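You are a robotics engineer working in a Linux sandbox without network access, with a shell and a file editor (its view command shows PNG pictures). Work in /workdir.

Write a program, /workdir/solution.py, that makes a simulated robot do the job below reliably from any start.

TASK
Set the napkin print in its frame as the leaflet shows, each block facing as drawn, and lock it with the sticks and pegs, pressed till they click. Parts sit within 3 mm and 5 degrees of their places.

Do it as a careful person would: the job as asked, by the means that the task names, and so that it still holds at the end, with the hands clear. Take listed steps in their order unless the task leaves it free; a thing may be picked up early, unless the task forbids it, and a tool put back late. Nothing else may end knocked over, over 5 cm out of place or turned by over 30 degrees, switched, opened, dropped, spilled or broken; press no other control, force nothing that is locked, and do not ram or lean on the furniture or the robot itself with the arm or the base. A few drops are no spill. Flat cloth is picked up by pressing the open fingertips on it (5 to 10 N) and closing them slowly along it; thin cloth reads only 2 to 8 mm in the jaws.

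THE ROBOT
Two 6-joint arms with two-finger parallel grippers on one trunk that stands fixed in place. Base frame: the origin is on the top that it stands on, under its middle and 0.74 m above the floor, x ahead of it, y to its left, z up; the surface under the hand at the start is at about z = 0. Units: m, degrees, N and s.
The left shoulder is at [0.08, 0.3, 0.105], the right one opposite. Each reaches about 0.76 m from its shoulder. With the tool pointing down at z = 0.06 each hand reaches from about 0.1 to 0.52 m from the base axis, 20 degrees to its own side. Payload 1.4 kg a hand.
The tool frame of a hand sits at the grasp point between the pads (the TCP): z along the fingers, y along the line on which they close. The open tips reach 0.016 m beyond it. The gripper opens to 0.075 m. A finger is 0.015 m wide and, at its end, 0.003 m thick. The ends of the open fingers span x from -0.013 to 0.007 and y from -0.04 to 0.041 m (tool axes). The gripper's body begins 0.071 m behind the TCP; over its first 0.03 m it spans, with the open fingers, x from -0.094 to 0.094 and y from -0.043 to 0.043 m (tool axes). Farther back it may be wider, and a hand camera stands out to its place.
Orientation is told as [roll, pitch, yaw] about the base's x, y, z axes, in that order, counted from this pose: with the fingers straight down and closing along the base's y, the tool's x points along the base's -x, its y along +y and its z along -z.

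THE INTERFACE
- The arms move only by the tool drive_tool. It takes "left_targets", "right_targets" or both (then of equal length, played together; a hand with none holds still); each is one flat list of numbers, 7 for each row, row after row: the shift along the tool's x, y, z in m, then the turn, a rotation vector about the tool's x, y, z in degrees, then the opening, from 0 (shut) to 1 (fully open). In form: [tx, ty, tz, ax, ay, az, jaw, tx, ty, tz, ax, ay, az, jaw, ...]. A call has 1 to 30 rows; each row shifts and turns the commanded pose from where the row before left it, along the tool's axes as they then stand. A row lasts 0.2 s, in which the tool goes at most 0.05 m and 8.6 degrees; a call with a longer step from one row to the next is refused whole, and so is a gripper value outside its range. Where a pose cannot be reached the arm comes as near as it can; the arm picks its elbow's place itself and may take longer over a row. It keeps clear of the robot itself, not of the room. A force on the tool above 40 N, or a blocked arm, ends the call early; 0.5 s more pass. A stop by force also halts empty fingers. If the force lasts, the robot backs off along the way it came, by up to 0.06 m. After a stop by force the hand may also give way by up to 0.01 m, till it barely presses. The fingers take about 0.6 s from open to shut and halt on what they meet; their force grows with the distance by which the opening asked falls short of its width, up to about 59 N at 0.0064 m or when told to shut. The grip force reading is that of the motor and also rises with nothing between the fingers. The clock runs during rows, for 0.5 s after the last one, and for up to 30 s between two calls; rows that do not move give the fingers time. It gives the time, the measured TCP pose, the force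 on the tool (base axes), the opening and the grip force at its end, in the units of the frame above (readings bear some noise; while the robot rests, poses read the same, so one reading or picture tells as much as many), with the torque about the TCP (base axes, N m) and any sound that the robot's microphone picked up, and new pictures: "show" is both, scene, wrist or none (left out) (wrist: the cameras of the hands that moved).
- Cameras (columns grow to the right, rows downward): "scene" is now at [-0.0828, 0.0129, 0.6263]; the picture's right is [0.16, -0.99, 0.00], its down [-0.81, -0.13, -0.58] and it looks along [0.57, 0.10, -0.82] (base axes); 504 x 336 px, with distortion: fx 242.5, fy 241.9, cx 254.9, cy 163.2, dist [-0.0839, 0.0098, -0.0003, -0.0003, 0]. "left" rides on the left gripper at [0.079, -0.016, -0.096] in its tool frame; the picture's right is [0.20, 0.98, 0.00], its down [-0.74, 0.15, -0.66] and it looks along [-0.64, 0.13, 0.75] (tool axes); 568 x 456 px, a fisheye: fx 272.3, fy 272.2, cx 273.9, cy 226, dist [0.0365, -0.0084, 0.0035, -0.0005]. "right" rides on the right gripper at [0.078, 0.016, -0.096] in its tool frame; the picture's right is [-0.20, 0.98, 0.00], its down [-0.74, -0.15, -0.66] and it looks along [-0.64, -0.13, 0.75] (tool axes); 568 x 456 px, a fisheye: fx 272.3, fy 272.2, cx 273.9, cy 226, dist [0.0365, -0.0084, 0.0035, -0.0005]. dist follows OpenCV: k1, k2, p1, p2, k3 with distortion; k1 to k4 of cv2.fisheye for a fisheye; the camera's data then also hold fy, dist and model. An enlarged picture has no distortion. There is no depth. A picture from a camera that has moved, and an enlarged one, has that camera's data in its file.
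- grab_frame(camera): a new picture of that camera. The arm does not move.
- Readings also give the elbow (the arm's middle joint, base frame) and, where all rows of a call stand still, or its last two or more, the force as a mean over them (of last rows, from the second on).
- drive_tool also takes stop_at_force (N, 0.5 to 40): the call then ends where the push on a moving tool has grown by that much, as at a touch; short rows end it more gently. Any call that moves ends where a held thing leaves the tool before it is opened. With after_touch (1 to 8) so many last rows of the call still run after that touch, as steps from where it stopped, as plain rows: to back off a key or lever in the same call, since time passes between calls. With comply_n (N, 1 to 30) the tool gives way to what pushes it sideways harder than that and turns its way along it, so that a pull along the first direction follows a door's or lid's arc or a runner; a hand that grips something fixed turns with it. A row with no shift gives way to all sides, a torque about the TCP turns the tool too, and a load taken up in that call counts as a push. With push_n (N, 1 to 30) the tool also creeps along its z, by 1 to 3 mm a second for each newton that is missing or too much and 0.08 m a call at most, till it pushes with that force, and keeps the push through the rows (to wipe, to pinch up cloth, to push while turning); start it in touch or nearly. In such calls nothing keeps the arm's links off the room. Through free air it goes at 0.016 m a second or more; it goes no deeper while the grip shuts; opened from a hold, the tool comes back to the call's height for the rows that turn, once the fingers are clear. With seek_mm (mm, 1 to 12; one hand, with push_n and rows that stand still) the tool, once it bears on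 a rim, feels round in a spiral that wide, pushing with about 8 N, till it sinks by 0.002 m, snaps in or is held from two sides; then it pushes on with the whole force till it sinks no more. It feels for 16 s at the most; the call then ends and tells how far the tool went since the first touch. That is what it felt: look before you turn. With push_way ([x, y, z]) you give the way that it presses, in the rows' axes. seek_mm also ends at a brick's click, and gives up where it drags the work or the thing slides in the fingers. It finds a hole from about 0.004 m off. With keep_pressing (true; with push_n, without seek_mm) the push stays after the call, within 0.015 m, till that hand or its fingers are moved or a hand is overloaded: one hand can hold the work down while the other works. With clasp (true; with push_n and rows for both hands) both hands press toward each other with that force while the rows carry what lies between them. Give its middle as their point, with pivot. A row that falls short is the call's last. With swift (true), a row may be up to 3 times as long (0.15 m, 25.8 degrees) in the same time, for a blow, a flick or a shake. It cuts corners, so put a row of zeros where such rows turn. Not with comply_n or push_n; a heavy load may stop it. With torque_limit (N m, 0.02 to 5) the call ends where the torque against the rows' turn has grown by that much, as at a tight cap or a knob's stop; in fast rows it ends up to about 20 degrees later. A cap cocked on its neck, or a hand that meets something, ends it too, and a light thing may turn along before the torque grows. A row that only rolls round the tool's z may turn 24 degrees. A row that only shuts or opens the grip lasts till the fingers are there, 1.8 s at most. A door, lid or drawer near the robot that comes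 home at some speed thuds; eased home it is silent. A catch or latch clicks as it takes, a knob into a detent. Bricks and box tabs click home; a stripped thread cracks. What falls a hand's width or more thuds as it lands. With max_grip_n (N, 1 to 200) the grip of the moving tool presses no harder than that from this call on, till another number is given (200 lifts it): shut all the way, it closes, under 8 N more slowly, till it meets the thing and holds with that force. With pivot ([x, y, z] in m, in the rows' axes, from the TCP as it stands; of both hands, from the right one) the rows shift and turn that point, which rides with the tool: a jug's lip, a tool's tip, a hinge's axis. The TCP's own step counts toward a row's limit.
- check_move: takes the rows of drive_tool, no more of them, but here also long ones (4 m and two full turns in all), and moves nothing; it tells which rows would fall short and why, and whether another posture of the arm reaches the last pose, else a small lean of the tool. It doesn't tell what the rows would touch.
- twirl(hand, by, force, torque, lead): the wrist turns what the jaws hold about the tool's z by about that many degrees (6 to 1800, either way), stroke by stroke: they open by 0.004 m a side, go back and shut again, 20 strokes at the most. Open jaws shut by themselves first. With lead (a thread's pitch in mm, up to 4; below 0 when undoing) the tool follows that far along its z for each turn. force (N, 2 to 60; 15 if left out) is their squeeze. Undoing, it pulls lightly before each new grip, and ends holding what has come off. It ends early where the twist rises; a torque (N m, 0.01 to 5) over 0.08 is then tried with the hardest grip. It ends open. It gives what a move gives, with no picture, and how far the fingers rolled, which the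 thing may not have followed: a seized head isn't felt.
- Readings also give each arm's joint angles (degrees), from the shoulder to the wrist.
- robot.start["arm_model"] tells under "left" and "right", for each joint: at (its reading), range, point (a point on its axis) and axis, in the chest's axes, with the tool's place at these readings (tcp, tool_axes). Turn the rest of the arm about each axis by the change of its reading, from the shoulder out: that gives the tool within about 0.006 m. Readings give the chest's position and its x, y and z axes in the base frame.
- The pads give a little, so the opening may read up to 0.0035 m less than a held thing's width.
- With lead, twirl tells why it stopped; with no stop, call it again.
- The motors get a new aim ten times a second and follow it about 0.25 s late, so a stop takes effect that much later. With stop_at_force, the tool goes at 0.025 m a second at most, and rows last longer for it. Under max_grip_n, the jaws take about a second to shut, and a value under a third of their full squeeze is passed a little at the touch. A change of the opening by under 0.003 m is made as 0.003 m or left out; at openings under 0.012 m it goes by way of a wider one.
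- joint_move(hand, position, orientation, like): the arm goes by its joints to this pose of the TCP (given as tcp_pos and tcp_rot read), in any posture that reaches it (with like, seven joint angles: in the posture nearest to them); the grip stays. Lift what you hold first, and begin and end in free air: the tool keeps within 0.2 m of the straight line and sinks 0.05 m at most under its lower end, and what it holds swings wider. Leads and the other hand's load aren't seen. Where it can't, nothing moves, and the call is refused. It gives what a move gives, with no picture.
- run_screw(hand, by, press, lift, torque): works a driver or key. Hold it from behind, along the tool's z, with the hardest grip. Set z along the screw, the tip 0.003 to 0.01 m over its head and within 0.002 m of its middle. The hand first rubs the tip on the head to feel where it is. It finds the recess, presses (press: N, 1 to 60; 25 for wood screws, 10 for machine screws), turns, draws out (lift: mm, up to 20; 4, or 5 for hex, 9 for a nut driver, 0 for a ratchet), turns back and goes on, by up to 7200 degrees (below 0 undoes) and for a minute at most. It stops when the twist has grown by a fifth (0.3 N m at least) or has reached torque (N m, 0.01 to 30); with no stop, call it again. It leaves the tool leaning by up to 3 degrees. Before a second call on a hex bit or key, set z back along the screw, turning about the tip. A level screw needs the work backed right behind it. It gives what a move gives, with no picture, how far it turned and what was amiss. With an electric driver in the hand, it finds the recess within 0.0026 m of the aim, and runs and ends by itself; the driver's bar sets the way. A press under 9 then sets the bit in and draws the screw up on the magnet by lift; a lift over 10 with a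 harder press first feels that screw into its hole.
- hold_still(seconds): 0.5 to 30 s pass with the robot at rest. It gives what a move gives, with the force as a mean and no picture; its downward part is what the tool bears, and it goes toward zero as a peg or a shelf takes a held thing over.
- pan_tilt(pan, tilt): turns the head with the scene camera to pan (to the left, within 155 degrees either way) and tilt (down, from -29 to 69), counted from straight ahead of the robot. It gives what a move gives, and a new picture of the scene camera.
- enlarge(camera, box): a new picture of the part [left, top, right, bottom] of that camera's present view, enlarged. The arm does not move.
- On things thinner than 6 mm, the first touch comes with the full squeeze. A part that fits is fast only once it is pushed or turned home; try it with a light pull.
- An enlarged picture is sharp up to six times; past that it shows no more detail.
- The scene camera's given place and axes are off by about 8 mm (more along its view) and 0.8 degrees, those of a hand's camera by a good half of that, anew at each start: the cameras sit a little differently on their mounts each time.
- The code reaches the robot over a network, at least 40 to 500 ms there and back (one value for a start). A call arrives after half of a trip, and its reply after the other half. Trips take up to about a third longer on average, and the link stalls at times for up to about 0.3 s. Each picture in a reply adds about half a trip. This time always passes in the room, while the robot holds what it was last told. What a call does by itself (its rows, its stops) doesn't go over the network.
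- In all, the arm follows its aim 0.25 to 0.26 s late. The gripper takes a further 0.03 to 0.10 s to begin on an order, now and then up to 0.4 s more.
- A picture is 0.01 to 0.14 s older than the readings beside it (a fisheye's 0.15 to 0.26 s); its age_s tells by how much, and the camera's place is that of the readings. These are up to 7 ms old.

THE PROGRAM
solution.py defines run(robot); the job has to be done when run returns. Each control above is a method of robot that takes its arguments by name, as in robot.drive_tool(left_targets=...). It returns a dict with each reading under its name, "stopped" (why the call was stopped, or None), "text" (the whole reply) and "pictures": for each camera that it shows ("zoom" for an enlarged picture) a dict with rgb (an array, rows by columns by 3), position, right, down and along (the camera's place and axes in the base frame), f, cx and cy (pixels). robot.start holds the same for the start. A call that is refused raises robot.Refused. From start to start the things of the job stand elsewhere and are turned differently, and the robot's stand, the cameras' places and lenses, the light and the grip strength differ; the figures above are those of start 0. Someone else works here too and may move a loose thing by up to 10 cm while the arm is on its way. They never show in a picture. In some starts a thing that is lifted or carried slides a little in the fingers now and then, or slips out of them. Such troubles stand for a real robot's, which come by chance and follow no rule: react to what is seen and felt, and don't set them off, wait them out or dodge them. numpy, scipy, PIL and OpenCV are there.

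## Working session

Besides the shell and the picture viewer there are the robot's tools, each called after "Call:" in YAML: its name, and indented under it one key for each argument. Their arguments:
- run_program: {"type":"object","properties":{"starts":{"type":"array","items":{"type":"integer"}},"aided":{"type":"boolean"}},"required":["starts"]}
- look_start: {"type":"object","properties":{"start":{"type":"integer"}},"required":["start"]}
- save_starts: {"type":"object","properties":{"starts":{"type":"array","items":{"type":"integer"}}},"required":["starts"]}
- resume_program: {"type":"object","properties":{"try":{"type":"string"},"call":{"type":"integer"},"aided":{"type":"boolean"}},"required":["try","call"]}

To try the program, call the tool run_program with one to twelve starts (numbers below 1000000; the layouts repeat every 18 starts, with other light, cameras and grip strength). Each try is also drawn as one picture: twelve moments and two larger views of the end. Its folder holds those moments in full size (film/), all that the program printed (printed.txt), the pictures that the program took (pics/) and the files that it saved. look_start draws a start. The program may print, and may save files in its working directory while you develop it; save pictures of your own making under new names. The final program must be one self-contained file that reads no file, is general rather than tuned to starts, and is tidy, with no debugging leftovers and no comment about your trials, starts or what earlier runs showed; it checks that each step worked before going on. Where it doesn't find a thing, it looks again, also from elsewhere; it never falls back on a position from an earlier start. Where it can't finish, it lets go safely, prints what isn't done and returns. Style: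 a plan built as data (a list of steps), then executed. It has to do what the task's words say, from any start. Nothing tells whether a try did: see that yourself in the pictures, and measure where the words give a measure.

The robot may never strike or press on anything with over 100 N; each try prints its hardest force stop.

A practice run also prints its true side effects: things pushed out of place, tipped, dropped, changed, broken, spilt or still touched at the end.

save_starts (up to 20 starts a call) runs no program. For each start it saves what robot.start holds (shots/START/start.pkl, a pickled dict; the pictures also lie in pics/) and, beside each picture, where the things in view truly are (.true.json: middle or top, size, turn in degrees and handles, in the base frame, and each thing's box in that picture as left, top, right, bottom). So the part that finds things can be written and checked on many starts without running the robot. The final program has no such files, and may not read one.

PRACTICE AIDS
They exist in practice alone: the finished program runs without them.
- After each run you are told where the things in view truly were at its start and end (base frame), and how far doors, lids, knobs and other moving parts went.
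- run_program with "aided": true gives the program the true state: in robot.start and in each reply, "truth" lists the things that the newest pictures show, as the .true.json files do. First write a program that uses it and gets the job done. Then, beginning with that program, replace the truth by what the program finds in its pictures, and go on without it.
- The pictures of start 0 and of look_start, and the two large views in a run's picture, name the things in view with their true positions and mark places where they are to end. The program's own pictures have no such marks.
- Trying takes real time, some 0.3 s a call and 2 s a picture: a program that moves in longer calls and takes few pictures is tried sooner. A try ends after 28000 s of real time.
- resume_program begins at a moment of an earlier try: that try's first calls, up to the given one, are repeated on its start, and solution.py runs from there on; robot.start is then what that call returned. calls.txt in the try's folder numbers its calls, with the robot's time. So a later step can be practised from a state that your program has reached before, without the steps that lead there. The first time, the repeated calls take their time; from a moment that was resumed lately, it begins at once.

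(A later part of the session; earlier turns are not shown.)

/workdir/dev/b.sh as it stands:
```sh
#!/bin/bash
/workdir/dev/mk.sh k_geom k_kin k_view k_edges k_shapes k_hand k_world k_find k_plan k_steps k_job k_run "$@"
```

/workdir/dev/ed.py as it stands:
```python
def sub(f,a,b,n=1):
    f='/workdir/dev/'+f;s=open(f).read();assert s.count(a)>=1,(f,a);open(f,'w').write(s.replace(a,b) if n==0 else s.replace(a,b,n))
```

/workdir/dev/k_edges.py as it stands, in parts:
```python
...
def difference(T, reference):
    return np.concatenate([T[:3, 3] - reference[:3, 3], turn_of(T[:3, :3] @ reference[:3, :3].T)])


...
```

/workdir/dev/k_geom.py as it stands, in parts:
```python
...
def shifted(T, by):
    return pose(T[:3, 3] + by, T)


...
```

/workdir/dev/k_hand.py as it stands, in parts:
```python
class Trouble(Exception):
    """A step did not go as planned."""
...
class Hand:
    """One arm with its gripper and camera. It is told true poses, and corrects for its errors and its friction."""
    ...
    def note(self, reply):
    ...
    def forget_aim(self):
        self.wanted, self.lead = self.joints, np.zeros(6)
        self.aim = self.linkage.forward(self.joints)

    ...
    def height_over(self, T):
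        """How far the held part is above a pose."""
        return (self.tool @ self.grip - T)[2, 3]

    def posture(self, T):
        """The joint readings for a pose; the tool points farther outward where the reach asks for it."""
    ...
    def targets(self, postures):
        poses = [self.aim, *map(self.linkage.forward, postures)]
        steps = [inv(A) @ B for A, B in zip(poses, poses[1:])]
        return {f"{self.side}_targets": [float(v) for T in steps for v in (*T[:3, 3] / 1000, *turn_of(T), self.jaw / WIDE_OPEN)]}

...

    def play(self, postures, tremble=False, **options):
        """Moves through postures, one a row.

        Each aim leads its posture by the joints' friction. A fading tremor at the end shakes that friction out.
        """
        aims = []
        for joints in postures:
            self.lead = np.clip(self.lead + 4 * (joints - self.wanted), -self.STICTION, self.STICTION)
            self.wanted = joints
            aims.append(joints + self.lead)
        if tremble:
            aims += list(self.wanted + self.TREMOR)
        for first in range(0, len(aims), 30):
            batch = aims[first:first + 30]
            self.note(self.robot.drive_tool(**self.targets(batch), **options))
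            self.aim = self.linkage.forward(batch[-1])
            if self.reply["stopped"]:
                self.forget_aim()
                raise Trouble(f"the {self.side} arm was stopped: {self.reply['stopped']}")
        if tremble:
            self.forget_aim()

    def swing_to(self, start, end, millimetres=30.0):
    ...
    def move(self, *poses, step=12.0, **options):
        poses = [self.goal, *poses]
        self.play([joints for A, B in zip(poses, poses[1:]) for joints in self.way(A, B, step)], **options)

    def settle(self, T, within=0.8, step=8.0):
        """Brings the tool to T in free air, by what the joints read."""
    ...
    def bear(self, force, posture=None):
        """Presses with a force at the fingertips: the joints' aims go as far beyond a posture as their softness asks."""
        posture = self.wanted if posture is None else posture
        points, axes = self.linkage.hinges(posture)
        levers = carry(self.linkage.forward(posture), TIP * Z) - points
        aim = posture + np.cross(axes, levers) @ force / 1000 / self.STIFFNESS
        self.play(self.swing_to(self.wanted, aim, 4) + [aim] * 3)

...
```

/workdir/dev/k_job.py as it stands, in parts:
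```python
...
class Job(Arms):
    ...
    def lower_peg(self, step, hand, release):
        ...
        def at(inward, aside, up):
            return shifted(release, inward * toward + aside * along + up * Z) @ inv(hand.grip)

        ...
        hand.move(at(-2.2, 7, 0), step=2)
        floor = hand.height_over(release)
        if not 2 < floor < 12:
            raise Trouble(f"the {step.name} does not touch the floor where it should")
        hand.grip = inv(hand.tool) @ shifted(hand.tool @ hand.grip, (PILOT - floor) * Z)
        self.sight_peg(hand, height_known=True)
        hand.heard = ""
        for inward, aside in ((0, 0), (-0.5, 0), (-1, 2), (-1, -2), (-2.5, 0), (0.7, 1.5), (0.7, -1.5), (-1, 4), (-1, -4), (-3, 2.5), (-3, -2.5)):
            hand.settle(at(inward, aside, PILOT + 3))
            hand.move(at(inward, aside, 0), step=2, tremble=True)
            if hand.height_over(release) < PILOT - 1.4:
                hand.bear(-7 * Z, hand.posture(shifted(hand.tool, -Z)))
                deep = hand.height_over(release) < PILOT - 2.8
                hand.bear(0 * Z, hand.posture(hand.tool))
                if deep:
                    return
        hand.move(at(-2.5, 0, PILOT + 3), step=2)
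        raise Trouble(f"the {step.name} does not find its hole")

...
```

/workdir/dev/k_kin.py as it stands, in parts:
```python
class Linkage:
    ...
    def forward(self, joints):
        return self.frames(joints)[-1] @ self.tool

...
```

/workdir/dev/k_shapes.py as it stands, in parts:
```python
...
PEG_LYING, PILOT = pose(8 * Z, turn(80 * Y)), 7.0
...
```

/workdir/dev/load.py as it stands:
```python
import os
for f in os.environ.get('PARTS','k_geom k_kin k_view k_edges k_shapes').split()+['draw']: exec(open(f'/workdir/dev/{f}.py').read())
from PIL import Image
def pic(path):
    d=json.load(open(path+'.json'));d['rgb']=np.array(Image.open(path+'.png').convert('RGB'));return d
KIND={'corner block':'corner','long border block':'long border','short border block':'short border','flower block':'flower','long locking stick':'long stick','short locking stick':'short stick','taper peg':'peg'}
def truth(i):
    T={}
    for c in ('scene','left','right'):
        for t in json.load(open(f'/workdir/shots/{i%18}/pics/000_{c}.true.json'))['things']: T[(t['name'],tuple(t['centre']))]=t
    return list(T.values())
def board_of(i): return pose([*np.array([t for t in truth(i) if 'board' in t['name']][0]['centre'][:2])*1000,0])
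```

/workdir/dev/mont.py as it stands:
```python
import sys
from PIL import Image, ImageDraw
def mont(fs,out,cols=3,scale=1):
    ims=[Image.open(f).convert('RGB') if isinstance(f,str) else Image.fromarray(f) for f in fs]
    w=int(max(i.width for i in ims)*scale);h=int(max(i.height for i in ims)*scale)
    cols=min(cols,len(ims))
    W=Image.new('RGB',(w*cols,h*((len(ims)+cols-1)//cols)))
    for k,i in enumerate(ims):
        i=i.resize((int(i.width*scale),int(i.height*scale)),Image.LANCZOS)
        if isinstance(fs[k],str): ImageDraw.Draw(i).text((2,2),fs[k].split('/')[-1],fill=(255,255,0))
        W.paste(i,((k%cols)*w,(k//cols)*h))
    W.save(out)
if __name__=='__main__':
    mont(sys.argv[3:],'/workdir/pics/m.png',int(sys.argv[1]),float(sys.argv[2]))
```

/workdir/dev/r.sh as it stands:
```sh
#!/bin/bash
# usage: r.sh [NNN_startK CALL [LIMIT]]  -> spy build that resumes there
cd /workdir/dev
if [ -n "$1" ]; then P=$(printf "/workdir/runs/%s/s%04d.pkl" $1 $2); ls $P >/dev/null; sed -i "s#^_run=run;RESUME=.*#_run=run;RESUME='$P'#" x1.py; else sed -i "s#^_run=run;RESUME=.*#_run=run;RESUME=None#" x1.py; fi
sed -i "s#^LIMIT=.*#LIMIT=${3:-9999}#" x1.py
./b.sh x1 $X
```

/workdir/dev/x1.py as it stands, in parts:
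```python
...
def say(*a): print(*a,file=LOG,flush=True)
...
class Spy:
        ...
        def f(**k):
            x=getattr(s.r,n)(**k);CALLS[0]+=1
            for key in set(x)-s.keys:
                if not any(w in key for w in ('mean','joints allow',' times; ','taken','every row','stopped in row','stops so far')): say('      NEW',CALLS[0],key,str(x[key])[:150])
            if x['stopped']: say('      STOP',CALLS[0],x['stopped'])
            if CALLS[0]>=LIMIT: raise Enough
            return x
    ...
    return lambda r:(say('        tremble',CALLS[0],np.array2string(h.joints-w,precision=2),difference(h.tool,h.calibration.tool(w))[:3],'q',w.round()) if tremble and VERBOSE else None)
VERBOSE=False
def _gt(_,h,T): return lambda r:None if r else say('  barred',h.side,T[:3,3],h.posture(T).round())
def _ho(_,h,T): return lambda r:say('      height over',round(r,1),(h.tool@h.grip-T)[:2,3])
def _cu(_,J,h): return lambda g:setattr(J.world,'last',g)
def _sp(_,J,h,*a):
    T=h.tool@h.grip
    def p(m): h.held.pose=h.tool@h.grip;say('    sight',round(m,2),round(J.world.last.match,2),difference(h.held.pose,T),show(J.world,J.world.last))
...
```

```bash
cd /workdir; cat dev/k_view.py dev/k_edges.py dev/k_shapes.py
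```

```text
class View:
    """One picture with its lens; `pose` is the camera's place as the robot reads it."""

    def __init__(self, picture):
        axes = np.array([picture["right"], picture["down"], picture["along"]], float).T
        self.pose = pose(np.array(picture["position"]) * 1000, Rotation.from_matrix(axes).as_matrix())
        self.focal = np.array([picture["f"], picture.get("fy", picture["f"])], float)
        self.centre = np.array([picture["cx"], picture["cy"]], float) - 0.5
        self.lens, self.dist = picture.get("model"), np.array(picture.get("dist", np.zeros(5)), float)
        self.rgb = np.asarray(picture["rgb"])
        self.size = np.array(self.rgb.shape[1::-1])
        self.log = np.log(cv2.GaussianBlur(self.rgb.astype(np.float32), (0, 0), 0.7) + 10)
        self.valid = np.ones(self.rgb.shape[:2], np.uint8)
        if self.lens == "fisheye":
            rows, columns = np.indices(self.valid.shape)
            self.valid[np.hypot(columns - self.centre[0], rows - self.centre[1]) > 1.03 * self.focal[0]] = 0

    def pixels(self, points):
        """Where points given in the camera's axes show."""
        k, flat, depth = self.dist, points[..., :2], points[..., 2:]
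        if self.lens == "fisheye":
            radius = np.linalg.norm(flat, axis=-1, keepdims=True) + 1e-9
            t = np.arctan2(radius, depth)
            q = flat / radius * t * (1 + t ** 2 * (k[0] + t ** 2 * (k[1] + t ** 2 * (k[2] + t ** 2 * k[3]))))
        else:
            q = flat / np.maximum(depth, 1.0)
            r2 = np.minimum((q * q).sum(-1, keepdims=True), 3.0)
            q = q * (1 + k[0] * r2 + k[1] * r2 ** 2)
        return q * self.focal + self.centre

    def rays(self, pixels):
        k, q = self.dist, (np.asarray(pixels, float) - self.centre) / self.focal
        seen = radius = np.linalg.norm(q, axis=-1, keepdims=True) + 1e-9
        terms = k[:4] if self.lens == "fisheye" else [k[0], k[1], 0, 0]
        for _ in range(8):
            radius = seen / (1 + sum(term * radius ** (2 * i + 2) for i, term in enumerate(terms)))
        t = radius if self.lens == "fisheye" else np.arctan(radius)
        return np.concatenate([q / seen * np.sin(t), np.cos(t)], -1)

    def inside(self, pixels, border=3):
        within = np.all((pixels >= border) & (pixels <= self.size - 1 - border), -1)
        index = np.clip(np.rint(pixels), 0, self.size - 1).astype(int)
        return within & (self.valid[index[..., 1], index[..., 0]] > 0)

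    def sample(self, pixels, image):
        grid = pixels.reshape(len(pixels), -1, 2).astype(np.float32)
        values = cv2.remap(image, grid[..., 0], grid[..., 1], cv2.INTER_LINEAR, borderMode=cv2.BORDER_REPLICATE)
        return values.reshape(pixels.shape[:-1] + image.shape[2:])


def disc(radius):
    return cv2.getStructuringElement(cv2.MORPH_ELLIPSE, (2 * radius + 1, 2 * radius + 1))


def grown(mask, pixels):
    return cv2.dilate(mask.astype(np.uint8), disc(pixels)) > 0


class Solid:
    """A convex body."""

    def __init__(self, corners):
        hull = ConvexHull(corners)
        self.corners = np.asarray(corners, float)[hull.vertices]
        self.planes = np.unique(hull.equations.round(6), axis=0)
        self.middle = self.corners.mean(0)
        self.radius = np.linalg.norm(self.corners - self.middle, axis=1).max()

    def moved(self, T):
        result = copy.copy(self)
        result.corners, result.middle, result.planes = carry(T, self.corners), carry(T, self.middle), self.planes @ inv(T)
        return result

    def distance(self, points):
        return (points @ self.planes[:, :3].T + self.planes[:, 3]).max(-1)

    def hides(self, eye, points, grow):
        start = self.planes[:, :3] @ eye + self.planes[:, 3] - grow
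        slope = (points - eye) @ self.planes[:, :3].T
        cross = -start / np.where(np.abs(slope) < 1e-9, 1e-9, slope)
        enter = np.where(slope < 0, cross, 0).max(-1)
        leave = np.where(slope >= 0, cross, 1).min(-1)
        return enter < leave


def box(low, high):
    return Solid(list(itertools.product(*zip(low, high))))


def clearance(points, solids, far=12.0):
    """How near each set of points comes to any of the solids, up to `far`."""
    result, flat = np.full(len(points), far), points.reshape(-1, 3)
    owner = np.repeat(np.arange(len(points)), points.shape[1])
    order = np.argsort(flat[:, 2])
    flat, owner = flat[order], owner[order]
    least, most = flat.min(0), flat.max(0)
    for solid in solids:
        low, high = solid.corners.min(0) - far, solid.corners.max(0) + far
        if np.all(low < most) and np.all(high > least):
            below = flat[:np.searchsorted(flat[:, 2], high[2])]
            near = np.flatnonzero(np.all((below > low) & (below < high), 1))
            np.minimum.at(result, owner[near], solid.distance(flat[near]))
    return result


ANY = (0.0, 0.0, 0.0)
BRIGHTER = (1.0, 1.0, 1.0)
DARKER = (-1.0, -1.0, -1.0)


def edge(start, end, side, facing=(), contrast=ANY, weight=1.0, spacing=3.0, inset=0.5):
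    """Samples along a straight edge, one row each.

    The edge shows when every direction in `facing` points at the camera. `contrast` is how the
    colour changes when crossing it toward `side`.
    """
    start, end = np.array(start, float), np.array(end, float)
    count = max(1, round(np.linalg.norm(end - start) / spacing))
    points = start + np.outer((np.arange(count) + inset) / (count - 1 + 2 * inset), end - start)
    facing = np.ravel([*facing, ANY, ANY][:2])
    rest = np.concatenate([unit(end - start), unit(side), facing, unit(contrast), [weight]])
    return np.column_stack([points, np.tile(rest, (count, 1))])


POINT, ALONG, SIDE, FACE_A, FACE_B, CONTRAST = (slice(i, i + 3) for i in range(0, 18, 3))
WEIGHT = 18


def box_edges(low, high, weight=1.0, spacing=3.0, outward=ANY):
    rows, limits = [], np.array([low, high], float)
    for axis in range(3):
        a, b = (axis + 1) % 3, (axis + 2) % 3
        for i, j in itertools.product((0, 1), repeat=2):
            ends = limits.copy()
            ends[:, a], ends[:, b] = limits[i, a], limits[j, b]
            first, second = np.eye(3)[a] * (2 * i - 1), np.eye(3)[b] * (2 * j - 1)
            for facing, side, contrast, share in (((first, second), first - second, ANY, 0.5),
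                                                  ((first, -second), second, outward, 1), ((-first, second), first, outward, 1)):
                rows.append(edge(*ends, side, facing, contrast, weight * share, spacing, 1.0))
    return np.vstack(rows)


@dataclass
class Sighting:
    """A shape's pose in a camera's axes, with how well its edges matched."""
    pose: np.ndarray
    match: float = 0.0
    count: int = 0
    shown: float = 0.0
    information: np.ndarray = None

    @property
    def evidence(self):
        return (self.match - 0.4) * self.count


def facing_edges(shape, T):
    """The edge samples of a shape at T that it does not itself hide from the camera."""
    eye = inv(T)[:3, 3]
    rows = shape.edges(eye)
    sight = eye - rows[:, POINT]
    rows = rows[((sight * rows[:, FACE_A]).sum(1) >= 0) & ((sight * rows[:, FACE_B]).sum(1) >= 0)]
    for solid in shape.solids if len(shape.solids) > 1 else ():
        rows = rows[~solid.hides(eye, rows[:, POINT], -0.4)]
    return rows


def visible_edges(view, shape, T, screens):
    """The edge samples of a shape at T that the camera can see, and what share of them that is."""
    rows = facing_edges(shape, T)
    total = max(len(rows), 1)
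    rows = rows[view.inside(view.pixels(carry(T, rows[:, POINT])))]
    points = carry(T, rows[:, POINT])
    for solid, grow in screens:
        shown = ~solid.hides(np.zeros(3), points, grow)
        rows, points = rows[shown], points[shown]
    return rows, len(rows) / total


def project_edges(view, rows, T):
    points = carry(T, rows[:, POINT])
    at = view.pixels(points)
    along = unit(view.pixels(points + 0.2 * rows[:, ALONG] @ T[:3, :3].T) - at)
    normal = along[:, ::-1] * [1, -1]
    side = view.pixels(points + 0.2 * rows[:, SIDE] @ T[:3, :3].T) - at
    return at, along, normal * np.where((normal * side).sum(1, keepdims=True) < 0, -1, 1)


def edge_response(rows, gradient):
    contrast = rows[:, CONTRAST].reshape(len(rows), *[1] * (gradient.ndim - 2), 3)
    return np.where(np.any(contrast, -1), (gradient * contrast).sum(-1), np.linalg.norm(gradient, axis=-1))


def find_edges(view, image, rows, T, reach):
    """For each sample, the offsets and strengths of the four best edges across it in the picture."""
    at, along, normal = project_edges(view, rows, T)
    steps = np.arange(-reach - 2, reach + 3)
    grid = (at[:, None, None] + steps[:, None, None] * normal[:, None, None]
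            + np.array([-1.2, 0, 1.2])[:, None] * along[:, None, None])
    profile = view.sample(grid, image).mean(2)
    response = edge_response(rows, (profile[:, 2:] - profile[:, :-2]) / 2)
    before, peak, after = response[:, :-2], response[:, 1:-1], response[:, 2:]
    strength = np.where((peak > before) & (peak >= after), peak, 0)
    offset = steps[2:-2] + np.clip((before - after) / (2 * (before - 2 * peak + after) - 1e-9), -0.5, 0.5)
    best = np.argsort(-strength, 1)[:, :4]
    strength, offset = np.take_along_axis(strength, best, 1), np.take_along_axis(offset, best, 1)
    return at, normal, offset, np.clip((strength - 0.012) / 0.07, 0, 1) * (0.6 + 0.4 * strength / (strength[:, :1] + 1e-6))


def nudged(T, step):
    return pose(T[:3, 3] + step[:3], turn(step[3:]) @ T[:3, :3])


def difference(T, reference):
    return np.concatenate([T[:3, 3] - reference[:3, 3], turn_of(T[:3, :3] @ reference[:3, :3].T)])


def edge_slopes(view, points, origin, normal):
    """How far each sample moves across its edge, in pixels, per millimetre and degree of the pose."""
    at = view.pixels(points)
    shift = np.stack([((view.pixels(points + 0.05 * axis) - at) * normal).sum(1) / 0.05 for axis in np.eye(3)], 1)
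    return np.column_stack([shift, np.radians(np.cross(points - origin, shift))])


def fit(view, shape, T, prior, screens=(), reaches=(10, 5, 3), anchor=None):
    """Moves a shape from T (camera axes) onto its edges; `prior` is the information that holds it at `anchor`."""
    anchor, image = T if anchor is None else anchor, shape.image(view, np.linalg.norm(T[:3, 3]))
    for reach in reaches:
        rows, shown = visible_edges(view, shape, T, screens)
        if len(rows) < 8:
            return Sighting(T, information=prior)
        at, normal, offsets, strengths = find_edges(view, image, rows, T, reach)
        slopes = edge_slopes(view, carry(T, rows[:, POINT]), T[:3, 3], normal)
        index, start, step = np.arange(len(rows)), T, np.zeros(6)
        away = difference(start, anchor)
        for scale in np.geomspace(0.6 * reach, max(0.7, 0.2 * reach), 6):
            errors = offsets - (slopes @ step)[:, None]
            merits = strengths / (1 + (errors / scale) ** 2) ** 2
            best = merits.argmax(1)
            weights = merits[index, best] * rows[:, WEIGHT] / max(scale, 1.0) ** 2
            information = (slopes * weights[:, None]).T @ slopes
            step = np.linalg.solve(information + prior, slopes.T @ (weights * offsets[index, best]) - prior @ away)
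        T = nudged(start, step)
    close = (strengths * np.exp(-((offsets - (slopes @ step)[:, None]) / 1.5) ** 2)).max(1)
    return Sighting(T, float(np.average(close, weights=rows[:, WEIGHT])), len(rows), shown, information)


def spread(millimetres, degrees, axes=np.eye(3)):
    """The information matrix for given uncertainties along and about the columns of `axes`."""
    result = np.zeros((6, 6))
    result[:3, :3] = axes @ np.diag(np.ones(3) / np.square(millimetres)) @ axes.T
    result[3:, 3:] = axes @ np.diag(np.ones(3) / np.square(degrees)) @ axes.T
    return result


def slide_to_edges(view, shape, T, screens=(), reach=40, spins=(-4, -2, 0, 2, 4), sizes=(0.96, 1, 1.04)):
    """A coarse search: the camera turn and range that lay most of a shape's edges on edges of the picture."""
    rows, _ = visible_edges(view, shape, T, screens)
    if len(rows) < 8:
        return T
    rows = rows[::max(1, len(rows) // 160)]
    smooth = cv2.GaussianBlur(shape.image(view, np.linalg.norm(T[:3, 3])), (0, 0), 1.3)
    gradients = np.dstack([cv2.Sobel(smooth, cv2.CV_32F, *way) / 8 for way in ((1, 0), (0, 1))]) * view.valid[..., None]
    sight = unit(carry(T, rows[:, POINT]).mean(0))
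    middle = view.pixels(sight * 100)
    shifts = np.array(list(itertools.product(np.arange(-reach, reach + 1, 3), repeat=2)), float)
    turns = turn(np.degrees(np.cross(sight, view.rays(middle + shifts))))
    best = (-1, T)
    for spin, size in itertools.product(spins, sizes):
        trial = shifted(turned(T, sight * spin, sight * 0), sight * (size - 1) * np.linalg.norm(T[:3, 3]))
        normal = project_edges(view, rows, trial)[2]
        at = view.pixels(np.einsum("sij,nj->nsi", turns, carry(trial, rows[:, POINT])))
        index = np.clip(np.rint(at), 0, view.size - 1).astype(int)
        found = gradients[index[..., 1], index[..., 0]]
        across = found[..., :3] * normal[:, None, :1] + found[..., 3:] * normal[:, None, 1:]
        score = rows[:, WEIGHT] @ np.clip(edge_response(rows, across), 0, 0.07)
        if score.max() > best[0]:
            best = (score.max(), pose(axes=turns[score.argmax()]) @ trial)
    return best[1]


class Shape:
    """A rigid thing: the edges by which it is seen and the convex solids that it fills."""

    def __init__(self, rows, solids, colour=None, paint=None):
        """`paint` holds points at which its `colour` shows."""
        self.rows, self.solids, self.colour, self.paint = np.vstack(rows), solids, colour, paint
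        self.corners = np.vstack([solid.corners for solid in solids])
        self.half = np.abs(self.corners).max(0)
        self.skin = np.vstack([self.corners, np.unique(box_edges(-self.half, self.half)[:, POINT], axis=0)])

    def edges(self, eye):
        return self.rows

    def image(self, view, distance):
        """The form of a picture in which its edges show best."""
        return view.log


def leaf(start, end, width):
    start, end, t = np.array(start, float), np.array(end, float), np.arange(12) / 6
    across = unit(end - start)[::-1] * [1, -1]
    return start + np.outer(1 - np.abs(1 - t), end - start) + np.outer(width * np.sin(np.pi * t), across)


def bar(left, bottom, right, top):
    return np.array([(left, bottom), (right, bottom), (right, top), (left, top)], float)


def ring(centre, radius, contrast):
    ways = [turn(a * Z) @ X for a in range(0, 360, 24)]
    return [edge(centre + radius * u - 0.1 * np.cross(Z, u), centre + radius * u + 0.1 * np.cross(Z, u), u, [Z],
                 contrast) for u in ways]


class Block(Shape):
    """A wooden printing block with a raised, inked pattern on its +z face."""

    def __init__(self, length, width, ink, contrast, pattern):
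        half = np.array([length / 2 - 0.2, width / 2 - 0.2, 11.6])
        rows = [box_edges(-half, half - 1.2 * Z, 0.6, 2.5 if length < 50 else 3.5)]
        for outline in pattern:
            for a, b in zip(outline, np.roll(outline, -1, 0)):
                out = unit([b[1] - a[1], a[0] - b[0], 0])
                rows += [edge((*a, z), (*b, z), out, (Z, side), contrast) for z, side in ((11.6, -out), (10.4, out))]
        paint = [(*(point + outline.mean(0)) / 2, 11.6) for outline in pattern[1:] for point in outline]
        super().__init__(rows, [box(-half, half)], ink, np.array(paint))


def border_block(length):
    leaves = [leaf((x, -9.5), (x, 5.5), 4) for x in range(6 - length // 2, length // 2, 12)]
    return Block(length, 24, "blue", (1, 0.7, 0.1), [bar(1 - length / 2, 6.5, length / 2 - 1, 10.5)] + leaves)


def corner_block():
    angle_bar = np.array([(-10.5, -11), (-6.5, -11), (-6.5, 6.5), (11, 6.5), (11, 10.5), (-10.5, 10.5)])
    return Block(24, 24, "red", (0.3, 1, 0.7), [angle_bar, leaf((-5, 5), (9.2, -9.2), 5)])


def flower_block():
    leaves = [leaf((x, side * 1.1), (x + 14, side * 17), 3.5) for x in (-36, -22, -8) for side in (1, -1)]
    ways = [(turn(a * Z) @ X)[:2] for a in range(36, 360, 72)]
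    petals = [leaf((28.2, 0) + 3.5 * u, (28.2, 0) + 16.1 * u, 4.75) for u in ways]
    return Block(96, 48, "green", (1, 0.5, 0.5), [bar(-42.2, -1, 13, 1)] + leaves + petals)


def stick(length):
    half = np.array([length / 2, 5, 9])
    return Shape([box_edges(-half, half, 1, 2.5, (-1, 0.6, 0.6))], [box(-half, half)], "brown", np.outer(np.linspace(-0.48, 0.48, 20), length * X))


class Peg(Shape):
    """A turned brass peg; its pilot points along -z."""

    PROFILE = ((-23.5, 2.8), (-22.2, 3.8), (-16.6, 3.8), (-16.5, 5.3), (-2.5, 5.9), (10.5, 5.9), (10.6, 10.3),
               (21.3, 10.3), (23.5, 6.5))
    GOLD = (0.0, 0.0, 1.0)

    def __init__(self):
        ways = [turn(a * Z) @ X for a in range(0, 360, 30)]
        parts = (self.PROFILE[:3], self.PROFILE[3:6], self.PROFILE[6:])
        solids = [Solid([r * u + z * Z for z, r in part for u in ways]) for part in parts]
        super().__init__([np.zeros((0, 19))], solids, "gold", np.array(list(itertools.product((-2, 2), (-2, 2), range(-20, 21, 4)))))
        self.skin = np.array([np.interp(z, *np.transpose(self.PROFILE)) * u + z * Z for z in np.linspace(-23.5, 23.5, 22) for u in ways])

    def image(self, view, distance):
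        """How little yellow each pixel is, with the brass's highlights painted over."""
        yellow = view.log[..., 1] - view.log[..., 2]
        yellow = np.minimum(yellow, np.percentile(yellow[::4, ::4][view.valid[::4, ::4] > 0], 15) + 0.8)
        return -cv2.morphologyEx(yellow, cv2.MORPH_CLOSE, disc(round(2.2 * view.focal[0] / distance)))[..., None] * np.float32(self.GOLD)

    def edges(self, eye):
        rows, bearing, distance = [], heading(eye), math.hypot(*eye[:2])
        for (z0, r0), (z1, r1) in zip(self.PROFILE, self.PROFILE[1:]):
            if z1 - z0 > 3:
                limb = math.degrees(math.acos(np.clip((r0 + (r1 - r0) * (eye[2] - z0) / (z1 - z0)) / distance, -1, 1)))
                for u in turn(np.outer([bearing - limb, bearing + limb], Z)) @ X:
                    rows.append(edge(r0 * u + z0 * Z, r1 * u + z1 * Z, u, (), self.GOLD, 1, 1.6))
        for (z, r), way, arc in ((self.PROFILE[0], -1, 3), (self.PROFILE[6], -1, 7), (self.PROFILE[7], 1, 7)):
            side = bearing + (180 if way * (eye[2] - z) > 0 else 0)
            for a in np.linspace(-75, 75, 2 * arc + 1):
                if r < 4 or abs(a) > 40 or (way > 0 and abs(eye[2] - z) > 0.3 * distance):
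                    u = turn((side + a) * Z) @ X
                    point, along = r * u + z * Z, 0.1 * np.cross(Z, u)
                    rows.append(edge(point - along, point + along, way * Z, (), self.GOLD))
        if abs(eye[2]) <= 0.3 * distance:
            across = 5 * turn((bearing + 90) * Z) @ X
            rows.append(edge(23.5 * Z - across, 23.5 * Z + across, Z, (), self.GOLD, 1, 1.6))
        return np.vstack(rows)


PEG_LYING, PILOT = pose(8 * Z, turn(80 * Y)), 7.0

# The frame's axes: x away from the robot, y to the left, z up from its underside.
FRAME_INNER, FRAME_OUTER, FLOOR, RIM = np.array([61.5, 85.5]), np.array([71.5, 95.5]), 9.9, 19.0
HOLES = np.array([(-51.8, 13.0, FLOOR), (13.0, -75.8, FLOOR)])


def frame_shape():
    rows, solids = [], [box((*-FRAME_OUTER, 0), (*FRAME_OUTER, FLOOR))]
    for hole in HOLES:
        rows += ring(hole, 4.5, BRIGHTER)
    for out in (X, -X, Y, -Y):
        along = np.abs(np.cross(Z, out))

        def line(half, z):
            middle, arm = out * (half @ np.abs(out[:2])) + z * Z, along * (half @ along[:2] - 1)
            return middle - arm, middle + arm

        for ends, side, facing, contrast, weight in (
                (line(FRAME_INNER + 0.1, RIM), out, -out, BRIGHTER, 1), (line(FRAME_INNER, FLOOR - 0.2), -out, -out, BRIGHTER, 1),
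                (line(FRAME_OUTER - 0.2, RIM), -out, out, BRIGHTER, 1), (line(FRAME_OUTER, 0), out, out, BRIGHTER, 0.4),
                (line(FRAME_INNER, RIM), out, out, ANY, 0.15), (line(FRAME_OUTER, RIM), out, -out, ANY, 0.25)):
            rows.append(edge(*ends, side, [facing], contrast, weight, 4))
        inner = FRAME_INNER * np.abs(out[:2]) + FRAME_OUTER * along[:2]
        solids.append(Solid([p for half in (inner, FRAME_OUTER) for z in (FLOOR, RIM) for p in line(half + along[:2], z)]))
    return Shape(rows, solids)


# The board's axes: as the frame's, from the middle of its underside. It carries a rack for the pegs.
BOARD_HALF, BOARD_TOP = np.array([135.0, 400.0]), 9.0
RACK_LOW, RACK_HIGH = np.array([45.0, -370, BOARD_TOP]), np.array([85.0, -270, 21])
RACK_HOLES = np.array([(65.0, -295, 21), (65.0, -345, 21)])
FRAME_ON_BOARD = pose((-35, 0, BOARD_TOP))


def board_shape():
    felt = bar(*(4 - BOARD_HALF), *(BOARD_HALF - 4))
    rows = [edge((*a, BOARD_TOP), (*b, BOARD_TOP), (b[1] - a[1], a[0] - b[0], 0), [Z], (1, 0.6, 0.1), 1, 6)
            for a, b in zip(felt, np.roll(felt, -1, 0))]
    outer = bar(*-BOARD_HALF, *BOARD_HALF)
    for a, b in zip(outer, np.roll(outer, -1, 0)):
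        out = (b[1] - a[1], a[0] - b[0], 0)
        rows += [edge((*a, z), (*b, z), out, [out], contrast, 0.4, 6) for z, contrast in ((BOARD_TOP, DARKER), (0, BRIGHTER))]
    rows += [box_edges(RACK_LOW, RACK_HIGH, 0.6, 4)] + ring(RACK_HOLES[0], 4.7, BRIGHTER) + ring(RACK_HOLES[1], 4.7, BRIGHTER)
    return Shape(rows, [box((*-BOARD_HALF, 0), (*BOARD_HALF, BOARD_TOP)), box(RACK_LOW, RACK_HIGH)])


def post(x, y, radius, height):
    return Solid([radius * turn(a * Z) @ X + (x, y, z) for a in range(0, 360, 45) for z in (0, height)])


def leaflet_shape():
    """The leaflet leans back; its axes start at the middle of its foot."""
    ends, up = [210 * Y, -210 * Y], np.array([190.0, 0, 265])
    rows = [edge(*ends, X, (), (0, 0.3, 1), 1, 6)] + [edge(end, end + 0.15 * up, -end, (), (0, 0.3, 1), 1, 4) for end in ends]
    return Shape(rows, [Solid([end + corner for end in ends for corner in (0 * X, up - 25 * X, up * X)])])


class Group(Shape):
    """Several shapes at fixed poses, seen as one."""

    def __init__(self, members):
        self.members = members
        self.solids = [solid.moved(T) for shape, T in members for solid in shape.solids]

    def edges(self, eye):
        rows = [shape.edges(carry(inv(T), eye)).copy() for shape, T in self.members]
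        for own, (_, T) in zip(rows, self.members):
            own[:, POINT] = carry(T, own[:, POINT])
            for columns in (ALONG, SIDE, FACE_A, FACE_B):
                own[:, columns] = own[:, columns] @ T[:3, :3].T
        return np.vstack(rows)


SHAPES = {"corner": corner_block(), "short border": border_block(48), "long border": border_block(96),
          "flower": flower_block(), "short stick": stick(95), "long stick": stick(170), "peg": Peg()}
FRAME, BOARD, LEAFLET = frame_shape(), board_shape(), leaflet_shape()


ROBOT_STAND = [post(0, 0, 48, 700), post(60, 300, 40, 130), post(60, -300, 40, 130)]
DRESS_FORM = post(285, 470, 200, 800)  # In the board's axes: it stands beyond the far left corner.
```

```bash
cd /workdir; ls runs/020_start144 | head -50; sed -n 1,200p runs/020_start144/calls.txt | sed -n 25,62p | cut -c1-200; cat dev/rp.py
```

```text
calls.txt
film
film.png
log.txt
pics
printed.txt
s0384.pkl
s0433.pkl
s0480.pkl
s0512.pkl
solution.py
v001.jpg
v002.jpg
v003.jpg
v004.jpg
v005.jpg
v006.jpg
v007.jpg
v008.jpg
v009.jpg
v010.jpg
v011.jpg
v012.jpg
v013.jpg
v014.jpg
v015.jpg
v016.jpg
v017.jpg
v018.jpg
v019.jpg
25 60.9 s grab_frame
26 64.2 s drive_tool
27 64.3 s grab_frame
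28 71.0 s drive_tool
29 72.5 s drive_tool
30 79.1 s drive_tool
31 80.7 s drive_tool
32 80.8 s grab_frame
33 80.9 s enlarge
34 83.6 s drive_tool
35 83.7 s grab_frame
36 88.3 s drive_tool
37 88.4 s grab_frame
38 94.8 s drive_tool
39 94.8 s grab_frame
40 99.0 s drive_tool
41 99.0 s grab_frame
42 102.8 s drive_tool
43 102.9 s grab_frame
44 106.2 s drive_tool
45 106.3 s grab_frame
46 113.1 s drive_tool
47 114.9 s drive_tool
48 120.0 s drive_tool
49 120.0 s grab_frame
50 123.3 s drive_tool
51 123.4 s grab_frame
52 126.4 s drive_tool
53 127.6 s drive_tool
54 132.5 s drive_tool
55 132.6 s grab_frame
56 135.1 s drive_tool
57 138.2 s drive_tool
58 140.6 s drive_tool
59 143.0 s drive_tool
60 143.1 s grab_frame
61 145.4 s drive_tool
62 146.4 s drive_tool
"""offline replay: J=state(run,call); g=seen(J,run,picname,width)"""
import os,pickle,json,glob
os.environ['PARTS']='k_geom k_kin k_view k_edges k_shapes k_hand k_world k_find k_plan k_steps k_job'
exec(open('/workdir/dev/load.py').read())
np.set_printoptions(suppress=True,precision=1,linewidth=170)
class Fake:
    class Refused(Exception): pass
    def __init__(s,start): s.start=start;s.next=None
    def grab_frame(s,camera): return {'pictures':{camera:s.next}}
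    def check_move(s,**k): return {'text':''}
def state(run,call):
    d=pickle.load(open(f'/workdir/runs/{run}/s{call:04d}.pkl','rb'));J=Job(Fake(d['link']))
    W=J.world=World(d['board']);W.robot=[Solid(c) for c in d['robot']];W.leaflet=Solid(d['leaflet'])
    W.parts=[Part(**{**p,'step':None if p['step'] is None else PLAN[p['step']]}) for _,p in d['parts']];J.busy=None if d['busy'] is None else J.hands[d['busy']]
    W.head=d.get('head')
    for h,x in zip(J.hands,d['hands']):
        h.nominal=h.mount;h.calibration.state,h.calibration.cover=x.pop('state'),x.pop('cover');h.__dict__.update(x)
    return J
def seen(J,path,width):
    p=pic(path);h=J.hands['right' in os.path.basename(path)];q=h.linkage.inverse(View(p).pose@inv(h.nominal))
    h.calibration.moved(q-h.joints);h.joints=q;h.width=width;J.robot.next=p
    return J.world.glance(h)
def show(W,g,name,k=2):
    im=cv2.resize(g.view.rgb,None,fx=k,fy=k,interpolation=cv2.INTER_CUBIC);back=inv(g.camera)
    items=[(s,T,(0,255,0),W.screens(g,landmarks=False)) for s,T in W.landmarks()]+[(p.shape,p.pose,(0,255,255),W.screens(g,[p])) for p in W.parts]
    for shape,T,col,sc in items:
        rows,_=visible_edges(g.view,shape,back@T,sc)
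        for u in g.view.pixels(carry(back@T,rows[:,POINT])): cv2.circle(im,tuple(np.rint(((u+.5)*k-.5)*16).astype(int)),12,col,-1,cv2.LINE_AA,4)
    cv2.imwrite(name,im[...,::-1])
```

```bash
cd /workdir; python dev/mont.py 2 0.8 runs/020_start144/v005.jpg runs/020_start144/v006.jpg runs/020_start144/v012.jpg runs/020_start144/v018.jpg
```

```text
(no output)
```

View /workdir/pics/m.png

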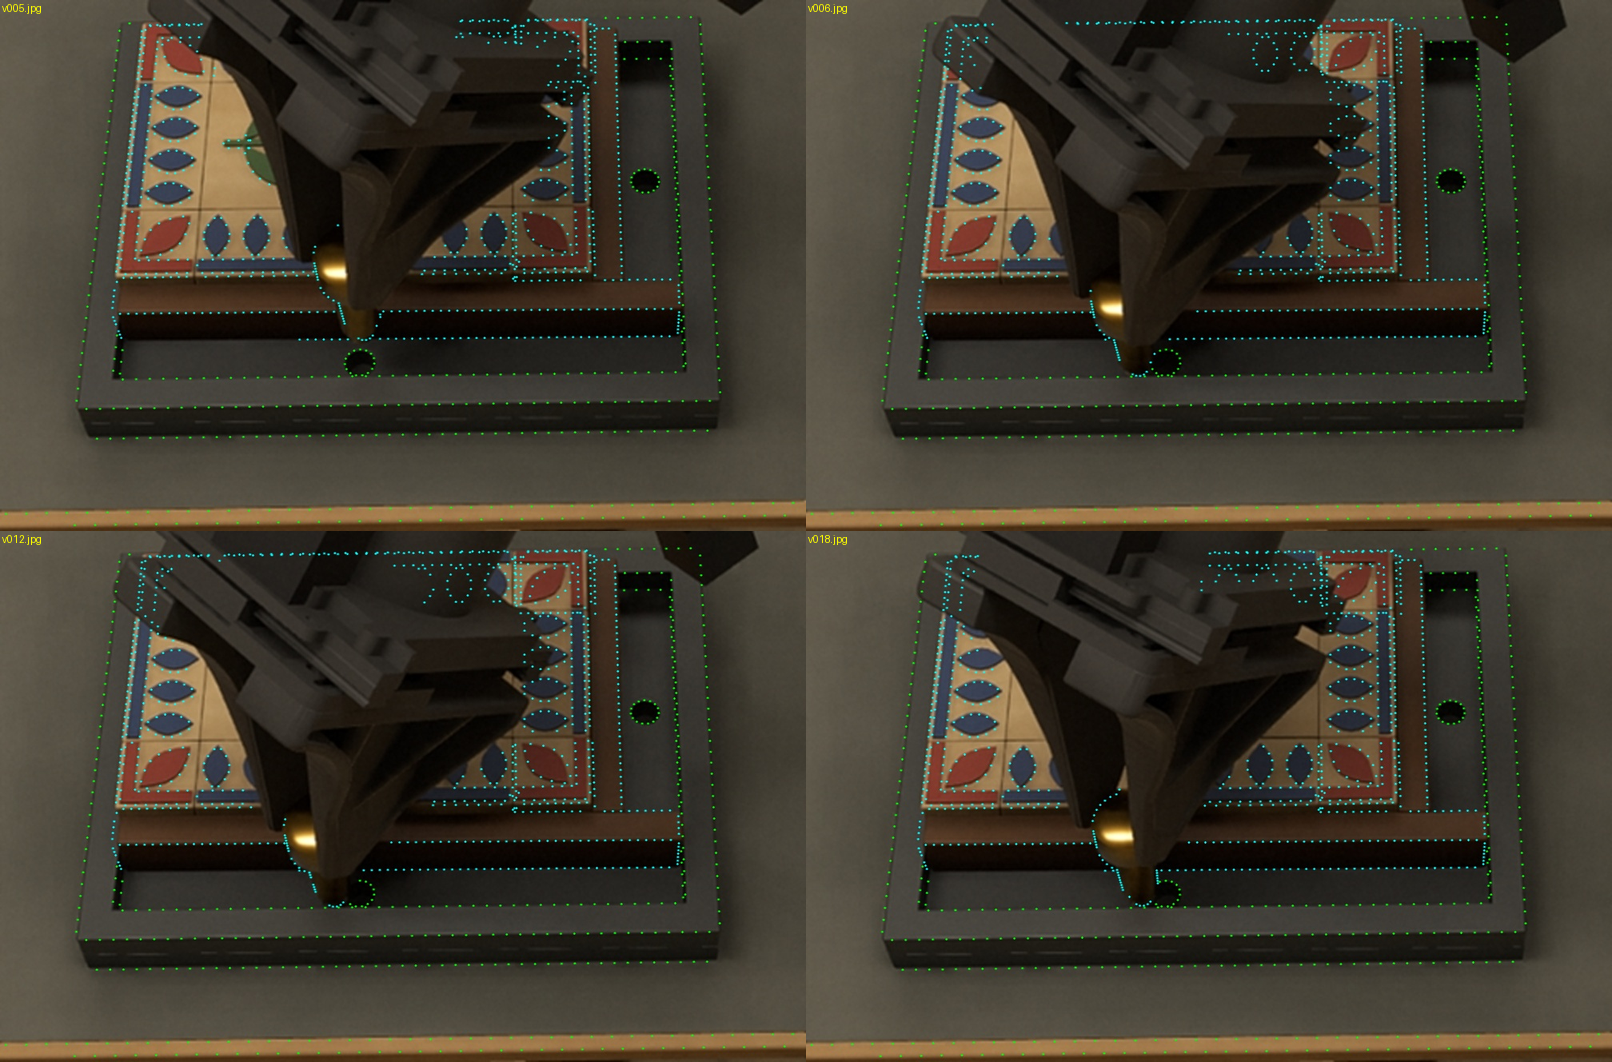

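```bash
cd /workdir/dev; cat > /tmp/e.py <<'EOF'
from ed import sub
sub('k_hand.py','''    def play(self, postures, tremble=False, **options):
        """Moves through postures, one a row.

        Each aim leads its posture by the joints' friction. A fading tremor at the end shakes that friction out.
        """
''','''    def drive(self, aims, **options):
        for first in range(0, len(aims), 30):
            batch = aims[first:first + 30]
            self.note(self.robot.drive_tool(**self.targets(batch), **options))
            self.aim = self.linkage.forward(batch[-1])
            if self.reply["stopped"]:
                self.forget_aim()
                raise Trouble(f"the {self.side} arm was stopped: {self.reply['stopped']}")

    def play(self, postures, tremble=False, **options):
        """Moves through postures, one a row.

        Each aim leads its posture by the joints' friction. In free air, a fading tremor at the end shakes that
        friction out, and later moves count from where the arm has come to rest.
        """
''')
sub('k_hand.py','''        if tremble:
            aims += list(self.wanted + self.TREMOR)
        for first in range(0, len(aims), 30):
            batch = aims[first:first + 30]
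            self.note(self.robot.drive_tool(**self.targets(batch), **options))
            self.aim = self.linkage.forward(batch[-1])
            if self.reply["stopped"]:
                self.forget_aim()
                raise Trouble(f"the {self.side} arm was stopped: {self.reply['stopped']}")
        if tremble:
            self.forget_aim()
''','''        self.drive(aims + list(self.wanted + self.TREMOR) * tremble, **options)
        if tremble:
            self.forget_aim()

    def shake(self):
        """Trembles while the tool bears on something."""
        self.lead = np.zeros(6)
        self.drive(list(self.wanted + self.TREMOR))
''')
sub('k_job.py','''            hand.settle(at(inward, aside, PILOT + 3))
            hand.move(at(inward, aside, 0), step=2, tremble=True)
            if hand.height_over(release) < PILOT - 1.4:
                hand.bear(-7 * Z, hand.posture(shifted(hand.tool, -Z)))
                deep = hand.height_over(release) < PILOT - 2.8
                hand.bear(0 * Z, hand.posture(hand.tool))
                if deep:
                    return
        hand.move(at(-2.5, 0, PILOT + 3), step=2)
''','''            hand.move(shifted(hand.goal, (PILOT + 3) * Z), step=3)
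            hand.settle(at(inward, aside, PILOT + 3))
            hand.move(at(inward, aside, 0), step=2)
            hand.shake()
            if hand.height_over(release) < PILOT - 0.4:
                seated = hand.wanted
                hand.bear(-7 * Z, hand.posture(at(inward, aside, PILOT - 2)))
                if hand.height_over(release) < PILOT - 2.8:
                    return hand.bear(0 * Z, hand.posture(hand.tool))
                hand.bear(0 * Z, seated)
        hand.move(at(-2.5, 0, PILOT + 3), step=2)
''')
sub('x1.py',"VERBOSE=False","""VERBOSE=False
def _st(h,T,*a,f=Hand.settle,**k):
    try: f(h,T,*a,**k)
    except Trouble: say('   settle off',CALLS[0],difference(h.tool,T),'q',h.joints,'want',h.posture(T),h.reply['text'][:300].replace('\\n',' '));raise
Hand.settle=_st""")
EOF
python /tmp/e.py; ./r.sh 017_start144 373 560
```

```text
Traceback (most recent call last):
  File "/tmp/e.py", line 1, in <module>
    from ed import sub
ModuleNotFoundError: No module named 'ed'
```

Call:
resume_program:
  try: "017_start144"
  call: 373

```text
start 144: the program ran to its end; ended at 1209 s after 187 calls; force stops 0; side effects: none; picture: runs/021_start144/film.png
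truly, at the start (base frame, m): corner block middle [0.203, 0.23, 0.021], turned -169.0 degrees; corner block middle [0.235, 0.28, 0.021], turned -90.0 degrees; corner block middle [0.294, 0.399, 0.021], turned -79.0 degrees; corner block middle [0.267, -0.129, 0.021], turned 76.0 degrees; long border block middle [0.43, 0.232, 0.021], turned 97.0 degrees; long border block middle [0.309, 0.296, 0.021], turned 103.0 degrees; short border block middle [0.244, -0.08, 0.021], turned -157.0 degrees; short border block middle [0.326, 0.215, 0.021], turned 23.0 degrees; flower block middle [0.309, -0.34, 0.021], turned -45.0 degrees; long locking stick middle [0.41, 0.05, 0.018], turned -90.0 degrees; short locking stick middle [0.437, -0.186, 0.018], turned -150.0 degrees; taper peg middle [0.42, -0.334, 0.017], turned 149.0 degrees; taper peg middle [0.445, -0.081, 0.017], turned -103.0 degrees; printing parts board middle [0.325, 0.05, 0.011], turned -90.0 degrees; printing frame middle [0.29, 0.05, 0.019], turned -90.0 degrees; dress form middle [0.61, 0.52, 0.03], turned 80.0 degrees
truly, at the end (base frame, m): corner block middle [0.268, 0.004, 0.03], turned 90.0 degrees; corner block middle [0.339, 0.124, 0.03], turned -90.0 degrees; corner block middle [0.268, 0.124, 0.03], turned 0.0 degrees; corner block middle [0.339, 0.004, 0.03], turned 180.0 degrees; long border block middle [0.268, 0.064, 0.03], turned 90.0 degrees; long border block middle [0.339, 0.064, 0.03], turned -90.0 degrees; short border block middle [0.304, 0.124, 0.03], turned 0.0 degrees; short border block middle [0.304, 0.004, 0.03], turned 180.0 degrees; flower block middle [0.304, 0.064, 0.03], turned -90.0 degrees; long locking stick middle [0.251, 0.05, 0.027], turned -90.0 degrees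; short locking stick middle [0.303, -0.012, 0.027], turned 180.0 degrees; taper peg middle [0.238, 0.063, 0.035], turned -34.0 degrees; taper peg middle [0.246, -0.117, 0.017], turned -165.0 degrees
Trying again: something is in the way of the right hand.
Trying again: something is in the way of the right hand.
calls 560 cpu 27
```

```bash
cd /workdir/dev; PYTHONPATH=/workdir/dev python /tmp/e.py && grep -n "def shake" k_hand.py; tail -n 42 ../runs/021_start144/log.txt | cut -c1-200
```

```text
213:    def shake(self):
    examine peg 0.89 [-0.2  0.1 -0.1 -0.   0.  -0.5]  v008
      glance r 434 0.91 [ 0.5 -0.9 -0.2 -0.   0.  -0.1]
    examine peg 0.84 [-0.1 -0.3  0.   0.  -0.   0.1]  v009
      glance r 440 0.89 [-0.8  0.1  0.1  0.1  0.1 -0.1]
    grip 0.79 [-1.3 -0.5  1.6 -0.  -1.2  0.1] w 19.6 v010
      glance r 446 0.9 [-0.4 -0.2 -0.5 -0.   0.1 -0. ]
    examine peg 0.88 [-2.2  1.8 -0.1  0.   0.  -0.5]  v011
FETCH right peg call 446 t 955.5 cpu 12
  pick peg right cost 3.8 at [ 257.9 -109.    16.9] lean 35 45 tip 16.4 to [ 13.  -75.8  26.4] final
      glance r 450 0.65 [ 1.  -0.4 -0.5  0.1 -0.1 -0. ]
    examine peg 0.73 [-0.3  0.1  0.1 -0.  -0.  -1. ]  v012
      glance r 454 0.77 [-0.3 -0.1 -0.8  0.   0.2  0. ]
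    examine peg 0.77 [-0.1  0.2 -0.  -0.  -0.   0. ]  v013
      glance r 460 0.6 [ 2.2 -0.7 -1.   0.1 -0.2 -0. ]
    grip 0.85 [-0.1 -0.1  0.8 -0.   1.9  0. ] w 19.6 v014
    sight 0.67 0.83 [ 1.7 -0.8  0.9  0.8 -0.3  0. ] v015
      height over 7.0 [-6.9 -3. ]
    sight 0.76 0.82 [ 0.5 -0.3  0.   1.4  0.2 -0. ] v016
      height over 6.6 [-0.8  0.3]
      height over 7.5 [3.1 1.8]
      height over 6.5 [-1.3 -0.1]
   !! fetch Trouble('something is in the way of the right hand')
SURVEY 498 missing {} placed 12 v017
FETCH right peg call 498 t 1057.5 cpu 22
  pick peg right cost 4.2 at [ 255.3 -112.3   19.8] lean 34 45 tip 19.4 to [ 13.  -75.8  26.4] final
      glance r 502 0.67 [ 0.5 -1.2 -0.3  0.   0.1 -0.2]
    examine peg 0.66 [ 0.8 -0.5 -2.8  1.3 -0.1 -2.3]  v018
      glance r 505 0.73 [-0.3  0.2 -0.5  0.1  0.1  0.1]
    examine peg 0.75 [-0.3  0.  -0.  -0.  -0.   0. ]  v019
      glance r 510 0.63 [ 2.6 -0.5 -0.6  0.2 -0.3 -0.1]
    grip 0.82 [-0.2 -0.1  1.4 -0.  -1.6  0. ] w 19.6 v020
    sight 0.69 0.82 [ 2.3 -1.8  1.3  0.2 -0.7  0. ] v021
      height over 7.7 [-6.8 -0.6]
    sight 0.66 0.83 [ 1.4 -1.3  0.  -1.1  0.  -0. ] v022
      height over 7.4 [0.9 1.1]
      height over 5.7 [-0.3 -0.7]
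      height over 6.7 [-2.9  0.9]
      height over 7.2 [2.1 1.4]
      height over 7.4 [ 1.7 -1.8]
      height over 6.3 [-1.8 -0.5]
      height over 7.6 [2.8 3. ]
   !! fetch Trouble('something is in the way of the right hand')
```

```bash
cd /workdir/dev; sed -n 1,34p ../runs/021_start144/log.txt | cut -c1-200; ./r.sh 017_start144 373 520; grep -c "def shake" ../solution.py
```

```text
SURVEY 384 missing {} placed 11 v001
FETCH near peg call 384 t 817.1 cpu 9
  pick peg right cost 4.0 at [ 435.3 -328.3   17. ] lean 35 45 tip 16.5 to [-51.8  13.   26.4] final
      glance r 388 0.8 [ 1.5 -2.5  2.5 -0.2 -0.6 -0.3]
    examine peg 0.88 [-1.2  1.1 -0.1 -0.  -0.   0.8]  v002
      glance r 391 0.83 [ 0.4 -0.7  0.2 -0.1 -0.1 -0. ]
    examine peg 0.86 [-0.1 -0.2  0.   0.   0.   0.2]  v003
      glance r 396 0.76 [ 2.2 -1.1 -1.2 -0.1  0.  -0.3]
    grip 0.88 [ 0.2 -0.4  0.1 -0.1 -1.1  0.1] w 19.6 v004
    sight 0.57 0.81 [ 2.4 -2.4  1.4 -0.6 -0.8  0. ] v005
      height over 7.2 [-2.8  7.6]
    sight 0.68 0.81 [ 1.4 -0.   0.  -0.3 -0.1  0. ] v006
      height over 5.5 [ 0.1 -0.2]
      bear [-0. -0. -7.] tip off [ 0.1 -1.3 -1.8] force [ 0.2 -0.6  9.2] 
      height over 2.8 [ 0.2 -1.6]
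      bear [0. 0. 0.] tip off [0.  1.2 1.5] force [-1.9 -2.2  0.3] 
      glance r 413 0.71 [ 2.7 -0.9 -0.9  0.  -0.1 -0.2]
    examine peg 0.88 [  -1.7    2.    -0.3   -0.4    0.3 -167.9]  v007
    misfit near peg [-1.7  2.1  2.7  0.3]
PUSH near peg () call 413
      glance r 417 0.83 [-1.3  1.5  1.   0.2 -0.1  0.1]
      bear [-0. -0. -5.] tip off [0.1 1.2 2.9] force [1.  1.3 8. ] 
      bear [-0. -0. -9.] tip off [-0.8  0.4  1.8] force [ 1.3  1.9 11.9] 
      NEW 424 heard snap
      bear [ -0.  -0. -14.] tip off [-2.1 -1.7 -1.8] force [ 0.3  0.3 14.5] snap
      bear [0. 0. 0.] tip off [-0.9  1.4  1.7] force [ 0.2 -0.5 -1. ] snap
FETCH right peg call 426 t 921.6 cpu 11
  pick peg right cost 5.9 at [456.1 -73.7  17. ] lean 10 10 tip 15.8 to [ -40.  -165.     8.3] stage
      glance r 430 0.89 [-0.5  0.7  0.4  0.  -0.   0.1]
    examine peg 0.89 [-0.2  0.1 -0.1 -0.   0.  -0.5]  v008
      glance r 434 0.91 [ 0.5 -0.9 -0.2 -0.   0.  -0.1]
    examine peg 0.84 [-0.1 -0.3  0.   0.  -0.   0.1]  v009
      glance r 440 0.89 [-0.8  0.1  0.1  0.1  0.1 -0.1]
    grip 0.79 [-1.3 -0.5  1.6 -0.  -1.2  0.1] w 19.6 v010
1
```

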